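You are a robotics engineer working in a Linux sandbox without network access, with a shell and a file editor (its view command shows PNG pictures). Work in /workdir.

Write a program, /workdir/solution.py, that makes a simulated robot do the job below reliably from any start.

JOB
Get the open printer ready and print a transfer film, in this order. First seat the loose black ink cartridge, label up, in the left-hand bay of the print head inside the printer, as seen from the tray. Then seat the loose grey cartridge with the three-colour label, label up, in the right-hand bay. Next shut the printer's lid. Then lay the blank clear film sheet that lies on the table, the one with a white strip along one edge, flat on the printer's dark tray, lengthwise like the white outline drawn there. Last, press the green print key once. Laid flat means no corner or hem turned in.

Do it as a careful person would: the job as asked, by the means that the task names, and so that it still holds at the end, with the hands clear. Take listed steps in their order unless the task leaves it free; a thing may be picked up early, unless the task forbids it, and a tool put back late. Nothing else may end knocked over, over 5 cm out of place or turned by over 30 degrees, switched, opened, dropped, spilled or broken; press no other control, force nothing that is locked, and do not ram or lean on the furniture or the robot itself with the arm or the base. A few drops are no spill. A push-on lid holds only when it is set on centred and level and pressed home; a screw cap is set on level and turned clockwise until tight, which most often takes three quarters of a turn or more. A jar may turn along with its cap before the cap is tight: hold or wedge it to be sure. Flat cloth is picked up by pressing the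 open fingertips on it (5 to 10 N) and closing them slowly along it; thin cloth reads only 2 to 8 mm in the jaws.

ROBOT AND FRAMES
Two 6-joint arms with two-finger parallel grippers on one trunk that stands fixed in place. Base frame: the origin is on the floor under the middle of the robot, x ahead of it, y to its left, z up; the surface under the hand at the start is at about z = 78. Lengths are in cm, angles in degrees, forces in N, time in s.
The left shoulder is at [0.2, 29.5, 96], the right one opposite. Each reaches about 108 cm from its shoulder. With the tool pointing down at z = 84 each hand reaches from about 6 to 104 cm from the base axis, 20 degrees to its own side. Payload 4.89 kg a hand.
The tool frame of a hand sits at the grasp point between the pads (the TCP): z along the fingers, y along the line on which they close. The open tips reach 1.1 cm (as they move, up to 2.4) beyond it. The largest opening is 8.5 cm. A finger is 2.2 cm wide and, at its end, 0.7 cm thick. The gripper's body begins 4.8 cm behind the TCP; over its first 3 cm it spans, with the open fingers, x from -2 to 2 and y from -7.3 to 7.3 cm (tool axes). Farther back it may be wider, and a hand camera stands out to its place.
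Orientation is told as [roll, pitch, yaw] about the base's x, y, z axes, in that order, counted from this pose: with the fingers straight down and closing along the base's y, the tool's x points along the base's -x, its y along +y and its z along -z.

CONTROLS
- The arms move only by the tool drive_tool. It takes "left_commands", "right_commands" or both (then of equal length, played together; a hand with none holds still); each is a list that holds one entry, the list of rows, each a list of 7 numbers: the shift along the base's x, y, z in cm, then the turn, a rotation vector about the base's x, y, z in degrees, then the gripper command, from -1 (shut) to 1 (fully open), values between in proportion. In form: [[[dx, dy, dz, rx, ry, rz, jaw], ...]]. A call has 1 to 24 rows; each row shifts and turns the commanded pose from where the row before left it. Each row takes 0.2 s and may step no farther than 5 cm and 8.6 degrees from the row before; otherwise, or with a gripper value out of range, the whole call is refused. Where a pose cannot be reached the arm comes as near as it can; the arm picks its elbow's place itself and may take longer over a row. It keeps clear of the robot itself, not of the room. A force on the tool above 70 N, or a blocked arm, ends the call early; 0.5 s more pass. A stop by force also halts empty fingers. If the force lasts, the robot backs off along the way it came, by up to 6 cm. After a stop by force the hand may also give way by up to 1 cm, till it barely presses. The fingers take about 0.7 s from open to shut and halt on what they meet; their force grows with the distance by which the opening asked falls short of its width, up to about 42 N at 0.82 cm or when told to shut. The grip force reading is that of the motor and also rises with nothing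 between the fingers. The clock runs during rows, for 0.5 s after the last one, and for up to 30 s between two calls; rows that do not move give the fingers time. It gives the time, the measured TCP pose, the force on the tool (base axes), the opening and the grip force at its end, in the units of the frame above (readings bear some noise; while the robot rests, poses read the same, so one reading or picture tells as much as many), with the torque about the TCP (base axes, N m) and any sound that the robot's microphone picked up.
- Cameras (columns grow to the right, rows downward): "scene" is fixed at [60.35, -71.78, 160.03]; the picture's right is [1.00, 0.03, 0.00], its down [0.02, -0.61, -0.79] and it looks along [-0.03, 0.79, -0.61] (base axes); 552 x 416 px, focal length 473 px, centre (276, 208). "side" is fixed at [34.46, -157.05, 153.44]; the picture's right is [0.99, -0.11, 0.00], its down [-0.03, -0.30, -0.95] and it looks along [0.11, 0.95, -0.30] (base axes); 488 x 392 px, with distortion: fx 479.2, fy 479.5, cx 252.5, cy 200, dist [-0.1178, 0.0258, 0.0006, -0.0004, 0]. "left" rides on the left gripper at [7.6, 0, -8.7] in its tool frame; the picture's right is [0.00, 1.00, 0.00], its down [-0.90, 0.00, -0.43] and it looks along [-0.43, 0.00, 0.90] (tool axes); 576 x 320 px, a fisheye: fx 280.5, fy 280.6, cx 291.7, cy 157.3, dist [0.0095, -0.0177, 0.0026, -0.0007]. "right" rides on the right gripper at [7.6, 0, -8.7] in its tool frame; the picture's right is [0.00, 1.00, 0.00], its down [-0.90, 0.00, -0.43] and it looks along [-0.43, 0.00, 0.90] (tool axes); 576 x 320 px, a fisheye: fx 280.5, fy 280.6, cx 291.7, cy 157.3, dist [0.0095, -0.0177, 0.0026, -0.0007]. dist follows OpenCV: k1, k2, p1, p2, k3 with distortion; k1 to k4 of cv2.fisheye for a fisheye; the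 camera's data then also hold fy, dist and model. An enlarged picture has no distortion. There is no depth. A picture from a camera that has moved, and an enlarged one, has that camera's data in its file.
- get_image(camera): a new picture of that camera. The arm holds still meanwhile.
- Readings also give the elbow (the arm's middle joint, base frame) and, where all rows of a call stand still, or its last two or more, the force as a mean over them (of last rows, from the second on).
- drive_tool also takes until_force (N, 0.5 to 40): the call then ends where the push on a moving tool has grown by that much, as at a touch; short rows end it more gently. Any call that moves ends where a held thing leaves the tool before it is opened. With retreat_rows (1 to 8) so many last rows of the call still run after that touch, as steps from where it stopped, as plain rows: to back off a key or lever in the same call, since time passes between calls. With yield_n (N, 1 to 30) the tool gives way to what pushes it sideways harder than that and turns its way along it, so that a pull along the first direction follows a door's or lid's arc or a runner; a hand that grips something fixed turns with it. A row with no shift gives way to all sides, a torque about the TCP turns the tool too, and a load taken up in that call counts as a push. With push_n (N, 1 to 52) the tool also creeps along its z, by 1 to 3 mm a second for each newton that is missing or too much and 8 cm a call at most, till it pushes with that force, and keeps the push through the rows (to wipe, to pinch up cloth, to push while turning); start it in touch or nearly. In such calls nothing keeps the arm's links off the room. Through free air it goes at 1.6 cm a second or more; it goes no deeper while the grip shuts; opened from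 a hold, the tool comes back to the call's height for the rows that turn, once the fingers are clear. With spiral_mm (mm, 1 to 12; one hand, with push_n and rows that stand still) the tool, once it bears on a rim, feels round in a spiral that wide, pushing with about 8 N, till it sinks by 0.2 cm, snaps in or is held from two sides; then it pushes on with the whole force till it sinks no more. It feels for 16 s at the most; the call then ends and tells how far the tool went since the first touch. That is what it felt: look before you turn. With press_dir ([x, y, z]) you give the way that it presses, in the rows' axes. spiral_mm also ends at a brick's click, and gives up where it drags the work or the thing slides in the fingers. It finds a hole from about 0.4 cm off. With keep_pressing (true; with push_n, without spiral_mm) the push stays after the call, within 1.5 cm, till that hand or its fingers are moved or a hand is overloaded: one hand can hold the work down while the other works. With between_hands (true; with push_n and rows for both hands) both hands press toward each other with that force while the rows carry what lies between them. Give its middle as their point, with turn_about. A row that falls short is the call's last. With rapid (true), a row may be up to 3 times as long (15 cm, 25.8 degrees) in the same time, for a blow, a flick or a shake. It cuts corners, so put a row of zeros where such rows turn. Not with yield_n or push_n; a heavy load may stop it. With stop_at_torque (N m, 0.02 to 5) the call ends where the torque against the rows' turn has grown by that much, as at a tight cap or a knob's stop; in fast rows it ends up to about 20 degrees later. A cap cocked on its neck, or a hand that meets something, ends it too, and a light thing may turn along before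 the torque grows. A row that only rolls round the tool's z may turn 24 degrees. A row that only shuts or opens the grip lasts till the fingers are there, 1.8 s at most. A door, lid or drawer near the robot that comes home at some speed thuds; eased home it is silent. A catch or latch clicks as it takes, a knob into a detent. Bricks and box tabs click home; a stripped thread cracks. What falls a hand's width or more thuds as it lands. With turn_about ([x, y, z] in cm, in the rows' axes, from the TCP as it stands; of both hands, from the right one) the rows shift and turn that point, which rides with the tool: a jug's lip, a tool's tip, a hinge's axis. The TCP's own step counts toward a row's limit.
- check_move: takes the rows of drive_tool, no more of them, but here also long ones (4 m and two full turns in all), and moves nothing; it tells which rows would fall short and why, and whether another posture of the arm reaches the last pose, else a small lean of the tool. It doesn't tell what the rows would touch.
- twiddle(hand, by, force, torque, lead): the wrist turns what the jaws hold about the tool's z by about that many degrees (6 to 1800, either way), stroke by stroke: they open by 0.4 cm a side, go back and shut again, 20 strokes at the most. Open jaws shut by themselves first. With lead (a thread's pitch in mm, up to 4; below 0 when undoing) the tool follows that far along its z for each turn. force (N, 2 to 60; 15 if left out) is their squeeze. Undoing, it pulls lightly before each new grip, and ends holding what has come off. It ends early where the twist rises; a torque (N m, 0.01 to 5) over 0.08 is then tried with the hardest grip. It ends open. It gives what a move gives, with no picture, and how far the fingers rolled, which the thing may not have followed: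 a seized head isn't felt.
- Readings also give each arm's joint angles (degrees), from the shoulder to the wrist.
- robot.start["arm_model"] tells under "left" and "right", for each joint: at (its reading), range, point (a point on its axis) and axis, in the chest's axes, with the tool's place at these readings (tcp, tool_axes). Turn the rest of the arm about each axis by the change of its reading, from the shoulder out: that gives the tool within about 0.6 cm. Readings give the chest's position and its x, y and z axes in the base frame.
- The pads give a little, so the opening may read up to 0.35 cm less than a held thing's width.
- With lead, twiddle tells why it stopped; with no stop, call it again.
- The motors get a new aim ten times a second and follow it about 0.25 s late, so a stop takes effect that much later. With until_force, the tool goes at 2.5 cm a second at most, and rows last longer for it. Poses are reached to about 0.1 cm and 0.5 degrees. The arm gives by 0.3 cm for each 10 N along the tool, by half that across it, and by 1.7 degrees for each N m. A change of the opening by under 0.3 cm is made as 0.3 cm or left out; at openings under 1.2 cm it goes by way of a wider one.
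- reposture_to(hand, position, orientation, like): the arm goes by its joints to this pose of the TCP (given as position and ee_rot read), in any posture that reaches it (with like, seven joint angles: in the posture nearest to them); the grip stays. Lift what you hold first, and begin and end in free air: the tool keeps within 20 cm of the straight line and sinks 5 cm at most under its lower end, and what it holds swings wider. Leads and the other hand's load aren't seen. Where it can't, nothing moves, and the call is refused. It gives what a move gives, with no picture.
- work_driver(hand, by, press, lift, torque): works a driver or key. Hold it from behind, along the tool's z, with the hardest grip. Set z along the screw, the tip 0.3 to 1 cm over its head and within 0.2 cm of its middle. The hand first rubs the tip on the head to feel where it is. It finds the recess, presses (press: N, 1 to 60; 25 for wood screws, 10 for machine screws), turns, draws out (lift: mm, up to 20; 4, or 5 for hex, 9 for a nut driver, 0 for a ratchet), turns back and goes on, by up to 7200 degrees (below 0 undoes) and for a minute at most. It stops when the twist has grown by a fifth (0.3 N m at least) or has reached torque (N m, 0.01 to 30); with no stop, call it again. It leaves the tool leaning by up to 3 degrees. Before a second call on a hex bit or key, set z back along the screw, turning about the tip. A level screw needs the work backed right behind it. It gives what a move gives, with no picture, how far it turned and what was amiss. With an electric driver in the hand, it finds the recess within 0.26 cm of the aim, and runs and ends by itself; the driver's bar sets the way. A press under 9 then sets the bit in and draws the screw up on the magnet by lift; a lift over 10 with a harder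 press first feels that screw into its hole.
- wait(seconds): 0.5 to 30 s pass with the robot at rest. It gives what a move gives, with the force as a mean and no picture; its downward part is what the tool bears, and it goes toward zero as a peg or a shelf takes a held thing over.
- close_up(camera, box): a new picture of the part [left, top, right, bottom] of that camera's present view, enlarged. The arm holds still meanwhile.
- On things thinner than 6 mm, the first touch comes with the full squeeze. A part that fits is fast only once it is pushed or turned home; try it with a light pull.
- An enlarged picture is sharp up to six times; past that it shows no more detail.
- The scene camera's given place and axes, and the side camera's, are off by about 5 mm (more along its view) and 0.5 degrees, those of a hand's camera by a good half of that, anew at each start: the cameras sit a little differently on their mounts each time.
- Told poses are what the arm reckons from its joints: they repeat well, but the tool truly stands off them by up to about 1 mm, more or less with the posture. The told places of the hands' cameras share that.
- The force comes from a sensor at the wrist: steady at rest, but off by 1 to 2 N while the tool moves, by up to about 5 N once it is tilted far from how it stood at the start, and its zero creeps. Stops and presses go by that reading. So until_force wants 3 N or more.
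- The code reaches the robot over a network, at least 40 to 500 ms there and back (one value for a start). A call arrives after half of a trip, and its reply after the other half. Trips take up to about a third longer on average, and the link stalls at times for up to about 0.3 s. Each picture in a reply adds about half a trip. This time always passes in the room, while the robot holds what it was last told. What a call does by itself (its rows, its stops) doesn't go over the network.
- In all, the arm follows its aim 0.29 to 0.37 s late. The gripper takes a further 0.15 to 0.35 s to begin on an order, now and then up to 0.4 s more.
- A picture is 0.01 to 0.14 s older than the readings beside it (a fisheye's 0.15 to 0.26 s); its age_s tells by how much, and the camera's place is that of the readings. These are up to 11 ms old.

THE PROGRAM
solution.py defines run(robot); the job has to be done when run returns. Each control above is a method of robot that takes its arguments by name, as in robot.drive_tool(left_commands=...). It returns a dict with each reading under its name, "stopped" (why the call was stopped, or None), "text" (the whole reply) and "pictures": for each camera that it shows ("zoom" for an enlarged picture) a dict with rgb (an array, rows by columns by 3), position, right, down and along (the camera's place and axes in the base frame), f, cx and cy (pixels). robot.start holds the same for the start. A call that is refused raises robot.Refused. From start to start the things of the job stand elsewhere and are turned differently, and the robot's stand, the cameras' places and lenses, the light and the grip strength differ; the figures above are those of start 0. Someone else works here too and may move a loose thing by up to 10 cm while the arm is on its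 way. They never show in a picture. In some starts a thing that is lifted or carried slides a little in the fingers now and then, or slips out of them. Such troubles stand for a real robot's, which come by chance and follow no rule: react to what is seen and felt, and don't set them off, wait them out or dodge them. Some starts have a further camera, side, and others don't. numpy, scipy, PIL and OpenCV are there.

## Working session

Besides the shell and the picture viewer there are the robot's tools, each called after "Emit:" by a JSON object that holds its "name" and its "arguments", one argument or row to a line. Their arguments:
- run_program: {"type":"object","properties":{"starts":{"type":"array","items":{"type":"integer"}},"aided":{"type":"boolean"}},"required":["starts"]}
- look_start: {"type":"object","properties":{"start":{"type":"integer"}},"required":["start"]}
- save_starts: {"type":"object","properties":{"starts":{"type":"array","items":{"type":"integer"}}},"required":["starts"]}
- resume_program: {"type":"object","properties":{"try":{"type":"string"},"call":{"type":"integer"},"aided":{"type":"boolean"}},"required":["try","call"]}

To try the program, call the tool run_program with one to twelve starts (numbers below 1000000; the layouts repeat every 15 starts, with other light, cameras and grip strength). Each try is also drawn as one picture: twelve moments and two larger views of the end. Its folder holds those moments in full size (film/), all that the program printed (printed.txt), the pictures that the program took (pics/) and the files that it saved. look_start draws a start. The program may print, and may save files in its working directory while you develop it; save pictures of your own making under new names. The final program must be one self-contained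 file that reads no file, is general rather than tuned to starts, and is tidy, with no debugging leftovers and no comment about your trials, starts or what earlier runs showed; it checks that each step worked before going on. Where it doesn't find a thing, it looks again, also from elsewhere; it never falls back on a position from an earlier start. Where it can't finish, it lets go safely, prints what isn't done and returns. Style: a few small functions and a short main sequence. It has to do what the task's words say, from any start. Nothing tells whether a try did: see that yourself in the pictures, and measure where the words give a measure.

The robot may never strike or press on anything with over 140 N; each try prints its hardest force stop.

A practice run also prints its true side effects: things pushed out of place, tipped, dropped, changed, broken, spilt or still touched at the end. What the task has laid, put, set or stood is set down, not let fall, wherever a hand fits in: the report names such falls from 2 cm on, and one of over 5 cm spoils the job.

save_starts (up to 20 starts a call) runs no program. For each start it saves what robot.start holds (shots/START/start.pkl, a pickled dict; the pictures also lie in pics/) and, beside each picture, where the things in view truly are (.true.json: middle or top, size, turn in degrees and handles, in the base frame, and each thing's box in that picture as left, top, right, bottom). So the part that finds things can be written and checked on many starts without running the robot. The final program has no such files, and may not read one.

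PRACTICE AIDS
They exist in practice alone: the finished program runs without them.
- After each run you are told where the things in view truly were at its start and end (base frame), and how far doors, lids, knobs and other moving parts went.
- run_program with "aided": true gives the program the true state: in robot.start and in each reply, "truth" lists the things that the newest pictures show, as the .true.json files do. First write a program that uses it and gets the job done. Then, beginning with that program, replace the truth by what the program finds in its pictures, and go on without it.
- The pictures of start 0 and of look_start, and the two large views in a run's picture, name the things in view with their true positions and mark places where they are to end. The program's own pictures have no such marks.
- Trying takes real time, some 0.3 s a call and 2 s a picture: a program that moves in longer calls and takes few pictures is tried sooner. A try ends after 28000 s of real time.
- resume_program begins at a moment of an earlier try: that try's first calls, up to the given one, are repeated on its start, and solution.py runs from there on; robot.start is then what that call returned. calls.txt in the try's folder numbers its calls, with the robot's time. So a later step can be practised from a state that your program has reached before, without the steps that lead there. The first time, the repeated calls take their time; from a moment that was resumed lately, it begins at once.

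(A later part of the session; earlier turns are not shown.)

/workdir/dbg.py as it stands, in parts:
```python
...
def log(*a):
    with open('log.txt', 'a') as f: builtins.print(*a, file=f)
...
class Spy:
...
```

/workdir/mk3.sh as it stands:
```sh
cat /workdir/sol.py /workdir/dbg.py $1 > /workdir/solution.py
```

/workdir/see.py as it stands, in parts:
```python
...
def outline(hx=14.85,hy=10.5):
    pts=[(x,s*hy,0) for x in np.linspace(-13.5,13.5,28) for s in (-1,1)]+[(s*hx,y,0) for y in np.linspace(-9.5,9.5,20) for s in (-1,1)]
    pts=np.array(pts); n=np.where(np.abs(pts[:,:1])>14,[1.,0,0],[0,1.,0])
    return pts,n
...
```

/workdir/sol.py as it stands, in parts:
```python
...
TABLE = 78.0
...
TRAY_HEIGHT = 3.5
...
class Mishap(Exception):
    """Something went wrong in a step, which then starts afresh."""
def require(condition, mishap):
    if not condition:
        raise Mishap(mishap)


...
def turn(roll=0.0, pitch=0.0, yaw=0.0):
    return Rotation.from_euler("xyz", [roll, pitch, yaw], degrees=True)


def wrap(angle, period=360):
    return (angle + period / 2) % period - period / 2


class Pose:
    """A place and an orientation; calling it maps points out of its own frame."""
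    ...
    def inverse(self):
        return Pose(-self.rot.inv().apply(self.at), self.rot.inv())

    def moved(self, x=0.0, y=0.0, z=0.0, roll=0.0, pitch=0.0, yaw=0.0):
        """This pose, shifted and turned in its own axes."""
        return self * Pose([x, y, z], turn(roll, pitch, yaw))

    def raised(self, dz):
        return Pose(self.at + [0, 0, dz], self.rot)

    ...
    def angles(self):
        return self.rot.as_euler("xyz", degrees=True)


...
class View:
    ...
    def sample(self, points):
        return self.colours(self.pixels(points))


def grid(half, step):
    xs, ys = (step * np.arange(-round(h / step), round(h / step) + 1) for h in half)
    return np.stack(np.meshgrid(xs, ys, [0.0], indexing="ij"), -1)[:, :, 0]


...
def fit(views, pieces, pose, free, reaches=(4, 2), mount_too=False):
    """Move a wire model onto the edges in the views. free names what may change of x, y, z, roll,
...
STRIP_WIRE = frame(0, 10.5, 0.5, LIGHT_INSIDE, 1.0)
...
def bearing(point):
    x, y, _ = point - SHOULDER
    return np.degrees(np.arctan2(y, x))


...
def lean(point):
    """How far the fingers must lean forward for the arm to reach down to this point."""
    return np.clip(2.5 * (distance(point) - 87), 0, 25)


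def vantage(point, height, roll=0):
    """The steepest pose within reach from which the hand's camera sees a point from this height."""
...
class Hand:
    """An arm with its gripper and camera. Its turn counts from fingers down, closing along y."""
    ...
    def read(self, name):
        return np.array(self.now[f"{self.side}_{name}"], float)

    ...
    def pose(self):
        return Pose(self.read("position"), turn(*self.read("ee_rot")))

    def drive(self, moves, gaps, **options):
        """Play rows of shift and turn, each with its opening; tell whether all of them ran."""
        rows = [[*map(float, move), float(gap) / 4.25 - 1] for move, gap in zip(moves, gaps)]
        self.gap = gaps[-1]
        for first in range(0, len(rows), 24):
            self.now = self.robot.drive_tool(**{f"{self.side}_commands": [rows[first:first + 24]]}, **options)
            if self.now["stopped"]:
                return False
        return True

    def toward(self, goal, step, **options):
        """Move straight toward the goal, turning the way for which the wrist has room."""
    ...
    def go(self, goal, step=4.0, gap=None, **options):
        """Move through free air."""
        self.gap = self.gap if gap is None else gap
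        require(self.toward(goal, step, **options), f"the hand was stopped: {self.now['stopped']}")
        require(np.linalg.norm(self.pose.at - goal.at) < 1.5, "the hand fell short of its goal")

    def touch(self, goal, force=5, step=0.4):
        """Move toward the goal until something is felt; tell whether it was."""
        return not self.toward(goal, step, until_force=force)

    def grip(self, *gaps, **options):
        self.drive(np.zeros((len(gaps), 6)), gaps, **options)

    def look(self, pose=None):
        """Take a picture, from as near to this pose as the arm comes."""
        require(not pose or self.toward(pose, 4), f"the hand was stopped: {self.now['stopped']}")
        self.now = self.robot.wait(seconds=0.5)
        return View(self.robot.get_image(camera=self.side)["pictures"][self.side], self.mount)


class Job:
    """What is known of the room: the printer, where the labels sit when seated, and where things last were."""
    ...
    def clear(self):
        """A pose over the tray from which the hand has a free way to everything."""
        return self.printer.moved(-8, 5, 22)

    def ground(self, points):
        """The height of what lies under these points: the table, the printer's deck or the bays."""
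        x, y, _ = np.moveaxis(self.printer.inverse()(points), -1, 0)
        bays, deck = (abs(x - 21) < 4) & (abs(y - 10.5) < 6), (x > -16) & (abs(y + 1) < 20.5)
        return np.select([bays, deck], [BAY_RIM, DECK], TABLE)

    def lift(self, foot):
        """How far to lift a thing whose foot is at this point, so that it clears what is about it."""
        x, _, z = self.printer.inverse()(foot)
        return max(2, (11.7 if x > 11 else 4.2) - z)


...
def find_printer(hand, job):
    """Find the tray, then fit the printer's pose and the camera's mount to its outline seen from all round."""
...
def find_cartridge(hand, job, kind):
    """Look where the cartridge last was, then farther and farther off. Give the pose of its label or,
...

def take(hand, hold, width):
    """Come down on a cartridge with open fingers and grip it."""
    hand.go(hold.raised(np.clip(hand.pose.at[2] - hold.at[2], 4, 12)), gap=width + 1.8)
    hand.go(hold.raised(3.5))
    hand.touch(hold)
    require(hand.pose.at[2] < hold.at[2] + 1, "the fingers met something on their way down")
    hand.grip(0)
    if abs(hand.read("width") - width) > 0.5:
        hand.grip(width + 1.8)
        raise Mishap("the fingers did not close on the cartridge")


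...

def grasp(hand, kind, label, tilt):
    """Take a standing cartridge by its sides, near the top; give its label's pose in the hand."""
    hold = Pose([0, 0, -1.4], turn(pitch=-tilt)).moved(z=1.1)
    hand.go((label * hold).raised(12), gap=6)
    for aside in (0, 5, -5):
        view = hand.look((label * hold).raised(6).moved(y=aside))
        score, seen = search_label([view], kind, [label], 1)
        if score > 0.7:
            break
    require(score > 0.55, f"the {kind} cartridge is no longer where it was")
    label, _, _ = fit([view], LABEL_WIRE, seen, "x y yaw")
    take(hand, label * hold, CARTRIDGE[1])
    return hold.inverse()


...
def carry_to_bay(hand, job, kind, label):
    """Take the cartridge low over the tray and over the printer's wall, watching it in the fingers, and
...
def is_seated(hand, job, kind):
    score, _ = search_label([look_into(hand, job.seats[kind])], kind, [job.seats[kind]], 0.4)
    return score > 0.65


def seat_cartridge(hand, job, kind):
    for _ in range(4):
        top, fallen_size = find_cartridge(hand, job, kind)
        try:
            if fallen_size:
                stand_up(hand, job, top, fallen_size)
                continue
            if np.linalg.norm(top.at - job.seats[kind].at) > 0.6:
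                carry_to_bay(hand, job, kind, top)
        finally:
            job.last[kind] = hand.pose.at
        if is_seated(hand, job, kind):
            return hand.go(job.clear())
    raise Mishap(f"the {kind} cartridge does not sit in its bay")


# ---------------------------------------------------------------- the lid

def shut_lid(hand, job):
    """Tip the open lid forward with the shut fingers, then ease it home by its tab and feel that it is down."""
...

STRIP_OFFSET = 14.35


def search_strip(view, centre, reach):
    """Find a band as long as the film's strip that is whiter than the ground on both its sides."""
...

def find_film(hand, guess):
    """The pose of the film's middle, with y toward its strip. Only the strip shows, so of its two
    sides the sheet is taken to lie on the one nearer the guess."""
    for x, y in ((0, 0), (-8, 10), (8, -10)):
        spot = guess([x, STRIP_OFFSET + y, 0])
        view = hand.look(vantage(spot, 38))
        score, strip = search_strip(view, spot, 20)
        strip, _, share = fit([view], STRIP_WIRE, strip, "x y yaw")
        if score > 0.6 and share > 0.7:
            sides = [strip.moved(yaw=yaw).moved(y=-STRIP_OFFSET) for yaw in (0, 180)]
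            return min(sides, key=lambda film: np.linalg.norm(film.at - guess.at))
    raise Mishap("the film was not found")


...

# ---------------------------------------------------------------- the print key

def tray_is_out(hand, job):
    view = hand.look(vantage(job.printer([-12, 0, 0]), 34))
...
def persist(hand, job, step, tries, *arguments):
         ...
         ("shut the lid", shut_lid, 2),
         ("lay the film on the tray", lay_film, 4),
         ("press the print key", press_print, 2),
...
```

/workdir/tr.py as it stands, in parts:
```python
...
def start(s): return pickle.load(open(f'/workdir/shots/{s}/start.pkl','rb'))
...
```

View /workdir/runs/021_start34/film.png

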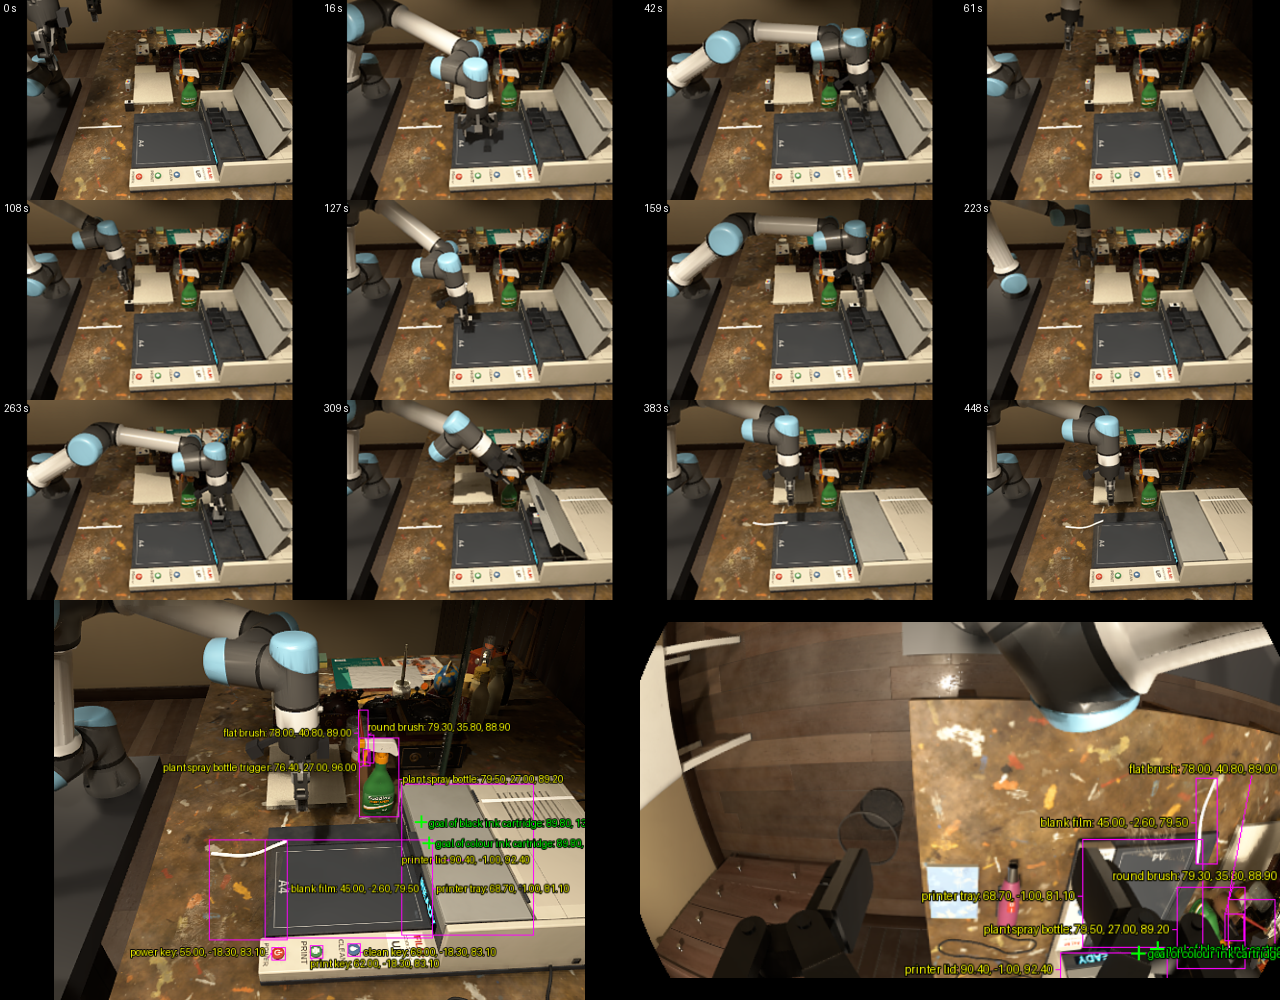

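```bash
cd /workdir && cp sol.py sol_021.py && python3 - <<'E'
s=open('sol.py').read()
def rep(a,b):
    global s
    assert s.count(a)==1,(s.count(a),a)
    s=s.replace(a,b)
def between(a,b,new):
    global s
    i=s.index(a); j=s.index(b,i)
    s=s[:i]+new+s[j:]
rep("float(gap) / 4.25 - 1]","min(float(gap) / 4.25 - 1, 1)]")
between('def take(','def grasp(','''def take(hand, hold, width, play=0.5):
    """Come down on a cartridge with open fingers and grip it."""
    hand.go(hold.raised(np.clip(hand.pose.at[2] - hold.at[2], 4, 12)), gap=width + play + 1.3)
    hand.go(hold.raised(4))
    hand.touch(hold)
    require(hand.pose.at[2] < hold.at[2] + 1, "the fingers met something on their way down")
    hand.grip(0)
    if abs(hand.read("width") - width) > play:
        hand.grip(width + play + 1.3)
        raise Mishap("the fingers did not close on the cartridge")


def set_down(hand, pose):
    """Lower the held cartridge until it rests, about at this pose of the hand, and let it go."""
    hand.go(pose.raised(3), step=1.5)
    hand.touch(pose.raised(-1.5))
    hand.grip(hand.read("width") + 2)
    hand.go(hand.pose.raised(10), step=1.5)


def transfer(hand, lift, goal):
    hand.go(hand.pose.raised(lift), step=0.5, until_force=15)
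    hand.go(Pose([*goal.at[:2], hand.pose.at[2]], goal.rot), step=1.5)
    set_down(hand, goal)


def fetch(hand, job, face, height):
    """Bring a cartridge that lies by the printer's wall, where the hand has no room to turn, onto the open tray."""
    hold = Pose(face.at, job.printer.rot * turn(pitch=-lean(face.at)))
    take(hand, hold, 5, play=2.7)
    transfer(hand, job.lift(face([0, 0, -height])), Pose(job.printer([-6, 3, height]), hold.rot))


def stand_up(hand, job, face, length, width, height):
    """Lay a fallen cartridge across the tray, grip it there at a slant and turn its label end up."""
    face = face.moved(yaw=0 if abs(wrap(face.angles[2] - bearing(face.at))) < 90 else 180)
    take(hand, face, width)
    near_end = face.moved(0.1 - length / 2, 0, -height / 2, pitch=-90)
    colours = hand.look().sample(near_end(grid((height / 2 - 1.1, width / 2 - 0.9), 0.1)))
    label_is_near = np.log(colours + 12).std((0, 1)).max() > 0.3
    laid = job.printer.moved(-8, 3, height, yaw=90)
    transfer(hand, job.lift(face([0, 0, -height])), laid.moved(yaw=180 if label_is_near else 0))
    slant = laid.moved(x=length / 2 - 1.2, pitch=55)
    take(hand, slant, width)
    hand.go(slant.raised(length), step=1.5)
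    upright = slant.raised(length - 1.2 - height).moved(pitch=-90)
    hand.go(upright.raised(4), step=1.5)
    set_down(hand, upright)


''')
between('def seat_cartridge(','''

# ---------------------------------------------------------------- the lid''','''def seat_cartridge(hand, job, kind):
    for _ in range(5):
        top, fallen_size = find_cartridge(hand, job, kind)
        try:
            if fallen_size and job.printer.inverse()(top.at)[0] > 6:
                fetch(hand, job, top, fallen_size[2])
            elif fallen_size:
                stand_up(hand, job, top, *fallen_size)
            elif np.linalg.norm(top.at - job.seats[kind].at) > 0.6:
                carry_to_bay(hand, job, kind, top)
        finally:
            job.last[kind] = hand.pose.at
        if not fallen_size and is_seated(hand, job, kind):
            return hand.go(job.clear())
    raise Mishap(f"the {kind} cartridge does not sit in its bay")
''')
rep('STRIP_OFFSET = 14.35\n','STRIP_OFFSET = 14.35\nFILM_CORNERS = [(x, y, 0) for x in (-10.5, 10.5) for y in (-14.85, 14.85)]\n')
between('def find_film(','''

# ---------------------------------------------------------------- the print key''','''def see_strip(hand, job, spot):
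    """Look for the strip from above this spot; give its pose or None."""
    spot = job.on_ground(spot)
    view = hand.look(vantage(spot, 38))
    score, strip = search_strip(view, spot, 20)
    strip, _, share = fit([view], STRIP_WIRE, strip, "x y yaw")
    return strip if score > 0.5 and share > 0.5 else None


def find_film(hand, job, guess):
    """The pose of the film's middle, with y toward its strip. Only the strip shows, so of its two
    sides the sheet is taken to lie on the one nearer the guess."""
    for x, y in ((0, 0), (-12, 8), (12, -8), (0, -2 * STRIP_OFFSET)):
        spot = guess([x, STRIP_OFFSET + y, 0])
        strip = see_strip(hand, job, spot)
        if strip and np.linalg.norm(strip.at[:2] - spot[:2]) > 4:
            strip = see_strip(hand, job, strip.at)
        if strip:
            sides = [strip.moved(yaw=yaw).moved(y=-STRIP_OFFSET) for yaw in (0, 180)]
            return min(sides, key=lambda film: np.linalg.norm(film.at - guess.at))
    raise Mishap("the film was not found")


def press_on(hand, spot):
    """Set the open fingertips down on the film."""
    hand.go(spot.raised(15), gap=8.4)
    hand.go(spot.raised(3))
    require(hand.touch(spot, force=4, step=0.3), "the fingertips found nothing under them")


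def carry_film(hand, film, goal):
    """Pinch the film up into a loop, carry it to the goal and let it spread there."""
    press_on(hand, film)
    _, _, share = fit([hand.look()], STRIP_WIRE, film.moved(y=STRIP_OFFSET), "x y yaw", (12, 4))
    require(share > 0.4, "the film is no longer where it was")
    hand.grip(8.4, 8.4, push_n=5)
    hand.grip(*np.linspace(8.4, 3.5, 10), push_n=5)
    hand.go(hand.pose.raised(18), step=1.2)
    hand.go(goal.raised(17), step=1.4)
    for height in (14, 11, 8, 5, 2.7):
        hand.go(goal.raised(height), step=1)
    hand.grip(*np.linspace(3.5, 8.4, 10), 8.4, 8.4)
    hand.go(goal.raised(8), step=0.6)


def slide_film(hand, job, film, goal, x):
    """Slide the film to the goal with the fingertips set on it at this x of the printer."""
    spot = Pose(job.on_ground(job.printer([x, job.printer.inverse()(film.at)[1], 0])), job.printer.rot)
    press_on(hand, spot)
    hand.grip(8.4, 8.4, push_n=4)
    end = goal * film.inverse() * spot
    hand.toward(end.raised(hand.pose.at[2] - end.at[2]), 0.3, push_n=4)
    hand.go(hand.pose.raised(6), step=1)


def lay_film(hand, job):
    """Carry the film over from the table and nudge it onto the outline. If it hangs over the printer's
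    front edge, it is first slid onto the side that bears its middle."""
    goal, table = job.printer.moved(yaw=-90), job.printer.moved(-32, 0, -TRAY_HEIGHT)
    for tolerance in (0.5, 0.5, 0.5, 0.5, 0.8, 1.2):
        film = find_film(hand, job, job.last.get("film", table))
        if np.abs(film(FILM_CORNERS) - goal(FILM_CORNERS))[:, :2].max() < tolerance:
            return
        x = job.printer.inverse()(film.at)[0]
        if job.ground(film(FILM_CORNERS)).max() == TABLE:
            try:
                carry_film(hand, film, goal)
            finally:
                job.last["film"] = hand.pose
        else:
            end, x = (goal, max(x, -11)) if x > -16 else (table, min(x, -23))
            slide_film(hand, job, film, end, x)
            job.last["film"] = end
    raise Mishap("the film does not lie on the outline")
''')
rep('''    def lift(self, foot):''','''    def on_ground(self, point):
        """The point of the table or of the tray's level that lies under this one."""
        return np.array([*point[:2], TABLE if self.ground(point) == TABLE else self.printer.at[2]])

    def lift(self, foot):''')
rep('lay_film, 4)','lay_film, 6)')
open('sol.py','w').write(s)
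E
cat > d3.py <<'E'

DROP = [None]
_go = Hand.go
def _g(self, goal, step=4.0, gap=None, **o):
    if step == 1.4 and DROP[0] is not None:
        f, DROP[0] = DROP[0], None
        a, b = self.pose, goal
        _go(self, Pose(a.at + f * (b.at - a.at), turn(*(a.angles + f * wrap(b.angles - a.angles)))), step)
        self.grip(8.5); log('DROP', f)
        f = min(1, f + RNG[0].uniform(0.1, 0.3))
        _go(self, Pose(a.at + f * (b.at - a.at), turn(*(a.angles + f * wrap(b.angles - a.angles)))), step)
        raise Mishap('dropped')
    return _go(self, goal, step, gap, **o)
Hand.go = _g; RNG = [None]
def run(robot):
    robot = Spy(robot)
    Hand(robot, "right").toward(Pose([25, -45, 122]), 4)
    hand, job = Hand(robot, "left"), Job()
    find_printer(hand, job)
    rng = RNG[0] = np.random.default_rng(int(robot.start['left_position'][0] * 1000))
    for f in rng.permutation([0.2, 0.45, 0.6, 0.8]) + rng.uniform(-0.08, 0.08, 4):
        DROP[0] = f; job.last.pop('film', None)
        ok = persist(hand, job, lay_film, 5)
        log('RESULT', round(f, 2), ok, TRUTH['blank film'].get('own_corners'), TRUTH['blank film'].get('lies_open'))
        if not ok: return
        try: carry_film(hand, job.printer.moved(yaw=-90), job.printer.moved(-32, 0, -3.5))
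        except Mishap as m: log('RESULT back', m); return
E
./mk3.sh d3.py; python3 -c "import solution"; sed -i 's/log(.!!., \*a); builtins.print(\*\[str(x)\[:70\] for x in a\])/log("!!", *a)/' dbg.py; ./mk3.sh d3.py; grep -n "def print" -A1 solution.py
```

```text
781:def print(*a):
782-    log("!!", *a)
```

Emit:
{"name": "run_program", "arguments": {
  "starts": [34,35,37],
  "aided": true
}}

```text
start 34: the program ran to its end; ended at 458 s after 208 calls; force stops 0; side effects: none; picture: runs/022_start34/film.png
truly, at the start (base frame, cm): black ink cartridge middle [49.0, 25.0, 80.9], turned -90.0 degrees; black cartridge bay top [89.8, 13.0, 84.0], turned -90.0 degrees; colour ink cartridge middle [47.3, 43.7, 80.9], turned 173.0 degrees; colour cartridge bay top [89.8, 6.0, 84.0], turned -90.0 degrees; printer lid middle [101.0, -1.0, 101.8], turned to 105.0 degrees (shut 0.0, open 105.0); blank film middle [35.0, -1.0, 78.0], its own corners [[45.5, -15.9, 78.0], [24.5, -15.9, 78.0], [24.5, 13.8, 78.0], [45.5, 13.8, 78.0]], 100% lying open; printer tray top [68.5, -1.0, 81.5], turned -90.0 degrees; print key middle [62.0, -18.3, 83.1], slid to -0.0 (shut 0.0, open 0.2)
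truly, at the end (base frame, cm): black ink cartridge middle [49.0, 25.0, 80.9], turned -90.0 degrees; black cartridge bay top [89.8, 13.0, 84.0], turned -90.0 degrees; colour ink cartridge middle [47.3, 43.7, 80.9], turned 173.0 degrees; colour cartridge bay top [89.8, 6.0, 84.0], turned -90.0 degrees; printer lid middle [101.0, -1.0, 101.8], turned to 105.0 degrees (shut 0.0, open 105.0); blank film middle [68.4, -0.5, 81.9], its own corners [[50.6, -3.9, 82.0], [59.2, 15.2, 82.2], [84.0, 2.4, 86.6], [77.6, -15.9, 83.5]], 100% lying open; printer tray top [68.8, -1.0, 81.5], turned -90.0 degrees; print key middle [62.0, -18.3, 83.1], slid to -0.0 (shut 0.0, open 0.2); printer tray middle [68.8, -1.0, 81.1], slid to 0.26 (shut 0.0, open 34.8); clean key middle [69.0, -18.3, 83.1], slid to -0.0 (shut 0.0, open 0.2); power key middle [55.0, -18.3, 83.1], slid to -0.0 (shut 0.0, open 0.2); plant spray bottle trigger middle [76.4, 27.0, 96.0], turned to -0.0 degrees (shut 0.0, open 20.0); print head middle [91.8, 9.5, 84.7], slid to 0.0 (shut 0.0, open 21.0); plant spray bottle middle [79.5, 27.0, 89.2], turned 0.0 degrees; dryer switch middle [65.5, -35.5, 83.6], turned to -11.0 degrees (shut -11.0, open 11.0); craft dryer middle [66.5, -35.5, 80.6], turned -90.0 degrees
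truly, parts that move: printer lid turns from 0 (shut) to 105 (open) degrees: 105 at the start, 105 to 105 on the way, 105 at the end; print key slides from 0 (shut) to 2 (open) mm: -0 at the start, -0 to -0 on the way, -0 at the end; plant spray bottle trigger turns from 0 (shut) to 20 (open) degrees: -0 at the start, -0 to -0 on the way, -0 at the end; printer tray slides from 0 (shut) to 348 (open) mm: 0 at the start, 0 to 2.6 on the way, 2.6 at the end; clean key slides from 0 (shut) to 2 (open) mm: -0 at the start, -0 to -0 on the way, -0 at the end; power key slides from 0 (shut) to 2 (open) mm: -0 at the start, -0 to -0 on the way, -0 at the end; print head slides from 0 (shut) to 210 (open) mm: 0 at the start, 0 to 0 on the way, 0 at the end; dryer switch turns from -11 (shut) to 11 (open) degrees: -11 at the start, -11 to -11 on the way, -11 at the end

start 35: the program ran to its end; ended at 633 s after 322 calls; force stops 2, the hardest at 96 N; side effects: none; picture: runs/022_start35/film.png
truly, at the start (base frame, cm): black ink cartridge middle [45.5, 27.0, 80.9], turned 20.0 degrees; black cartridge bay top [89.8, 18.0, 84.0], turned -90.0 degrees; colour ink cartridge middle [31.8, 19.5, 80.9], turned -94.0 degrees; colour cartridge bay top [89.8, 11.0, 84.0], turned -90.0 degrees; printer lid middle [101.0, 4.0, 101.8], turned to 105.0 degrees (shut 0.0, open 105.0); blank film middle [35.0, 4.0, 78.0], its own corners [[45.5, -10.9, 78.0], [24.5, -10.8, 78.0], [24.5, 18.9, 78.0], [45.5, 18.8, 78.0]], 100% lying open; printer tray top [68.5, 4.0, 81.5], turned -90.0 degrees; print key middle [62.0, -13.3, 83.1], slid to -0.0 (shut 0.0, open 0.2)
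truly, at the end (base frame, cm): black ink cartridge middle [45.5, 27.0, 80.9], turned 20.0 degrees; black cartridge bay top [89.8, 18.0, 84.0], turned -90.0 degrees; colour ink cartridge middle [28.4, 20.5, 80.9], turned -91.0 degrees; colour cartridge bay top [89.8, 11.0, 84.0], turned -90.0 degrees; printer lid middle [101.0, 4.0, 101.8], turned to 105.0 degrees (shut 0.0, open 105.0); blank film middle [36.5, 4.1, 83.9], its own corners [[47.7, -3.6, 78.1], [26.8, -5.7, 78.0], [25.5, 12.4, 78.0], [46.5, 13.2, 78.0]], 62% lying open; printer tray top [68.5, 4.0, 81.5], turned -90.0 degrees; print key middle [62.0, -13.3, 83.1], slid to -0.0 (shut 0.0, open 0.2); power key middle [55.0, -13.3, 83.1], slid to -0.0 (shut 0.0, open 0.2); printer tray middle [68.5, 4.0, 81.1], slid to 0.04 (shut 0.0, open 34.8); clean key middle [69.0, -13.3, 83.1], slid to -0.0 (shut 0.0, open 0.2)
truly, parts that move: printer lid turns from 0 (shut) to 105 (open) degrees: 105 at the start, 105 to 105 on the way, 105 at the end; print key slides from 0 (shut) to 2 (open) mm: -0 at the start, -0 to -0 on the way, -0 at the end; printer tray slides from 0 (shut) to 348 (open) mm: 0 at the start, 0 to 0.9 on the way, 0.4 at the end; plant spray bottle trigger turns from 0 (shut) to 20 (open) degrees: -0 at the start, -0 to -0 on the way, -0 at the end; clean key slides from 0 (shut) to 2 (open) mm: -0 at the start, -0 to -0 on the way, -0 at the end; power key slides from 0 (shut) to 2 (open) mm: -0 at the start, -0 to -0 on the way, -0 at the end; print head slides from 0 (shut) to 210 (open) mm: 0 at the start, 0 to 0 on the way, 0 at the end; dryer switch turns from -11 (shut) to 11 (open) degrees: -11 at the start, -11 to -11 on the way, -11 at the end

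start 37: the program ran to its end; ended at 605 s after 302 calls; force stops 0; side effects: blank film is still touched; picture: runs/022_start37/film.png
truly, at the start (base frame, cm): black ink cartridge middle [38.4, 34.8, 80.9], turned 7.0 degrees; black cartridge bay top [84.8, 18.0, 84.0], turned -90.0 degrees; colour ink cartridge middle [30.4, 24.2, 80.9], turned -58.0 degrees; colour cartridge bay top [84.8, 11.0, 84.0], turned -90.0 degrees; printer lid middle [96.0, 4.0, 101.8], turned to 105.0 degrees (shut 0.0, open 105.0); blank film middle [30.0, 4.0, 78.0], its own corners [[40.5, -10.9, 78.0], [19.5, -10.9, 78.0], [19.5, 18.8, 78.0], [40.5, 18.8, 78.0]], 100% lying open; printer tray top [63.5, 4.0, 81.5], turned -90.0 degrees; print key middle [57.0, -13.3, 83.1], slid to -0.0 (shut 0.0, open 0.2); power key middle [50.0, -13.3, 83.1], slid to -0.0 (shut 0.0, open 0.2)
truly, at the end (base frame, cm): black ink cartridge middle [38.4, 34.8, 80.9], turned 7.0 degrees; black cartridge bay top [84.8, 18.0, 84.0], turned -90.0 degrees; colour ink cartridge middle [30.4, 24.2, 80.9], turned -58.0 degrees; colour cartridge bay top [84.8, 11.0, 84.0], turned -90.0 degrees; printer lid middle [96.0, 4.0, 101.8], turned to 105.0 degrees (shut 0.0, open 105.0); blank film middle [31.3, 4.1, 84.0], its own corners [[42.2, -3.9, 78.0], [21.2, -4.8, 78.0], [20.5, 12.3, 78.0], [41.5, 13.1, 78.0]], 60% lying open; printer tray top [63.6, 4.0, 81.5], turned -90.0 degrees; print key middle [57.0, -13.3, 83.1], slid to -0.0 (shut 0.0, open 0.2); power key middle [50.0, -13.3, 83.1], slid to -0.0 (shut 0.0, open 0.2); printer tray middle [63.6, 4.0, 81.1], slid to 0.07 (shut 0.0, open 34.8); clean key middle [64.0, -13.3, 83.1], slid to -0.0 (shut 0.0, open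 0.2)
truly, parts that move: printer lid turns from 0 (shut) to 105 (open) degrees: 105 at the start, 105 to 105 on the way, 105 at the end; print key slides from 0 (shut) to 2 (open) mm: -0 at the start, -0 to -0 on the way, -0 at the end; power key slides from 0 (shut) to 2 (open) mm: -0 at the start, -0 to -0 on the way, -0 at the end; plant spray bottle trigger turns from 0 (shut) to 20 (open) degrees: -0 at the start, -0 to -0 on the way, -0 at the end; printer tray slides from 0 (shut) to 348 (open) mm: 0 at the start, 0 to 1.3 on the way, 0.7 at the end; clean key slides from 0 (shut) to 2 (open) mm: -0 at the start, -0 to -0 on the way, -0 at the end; print head slides from 0 (shut) to 210 (open) mm: 0 at the start, 0 to 0 on the way, 0 at the end; dryer switch turns from -11 (shut) to 11 (open) degrees: -11 at the start, -11 to -11 on the way, -11 at the end
```

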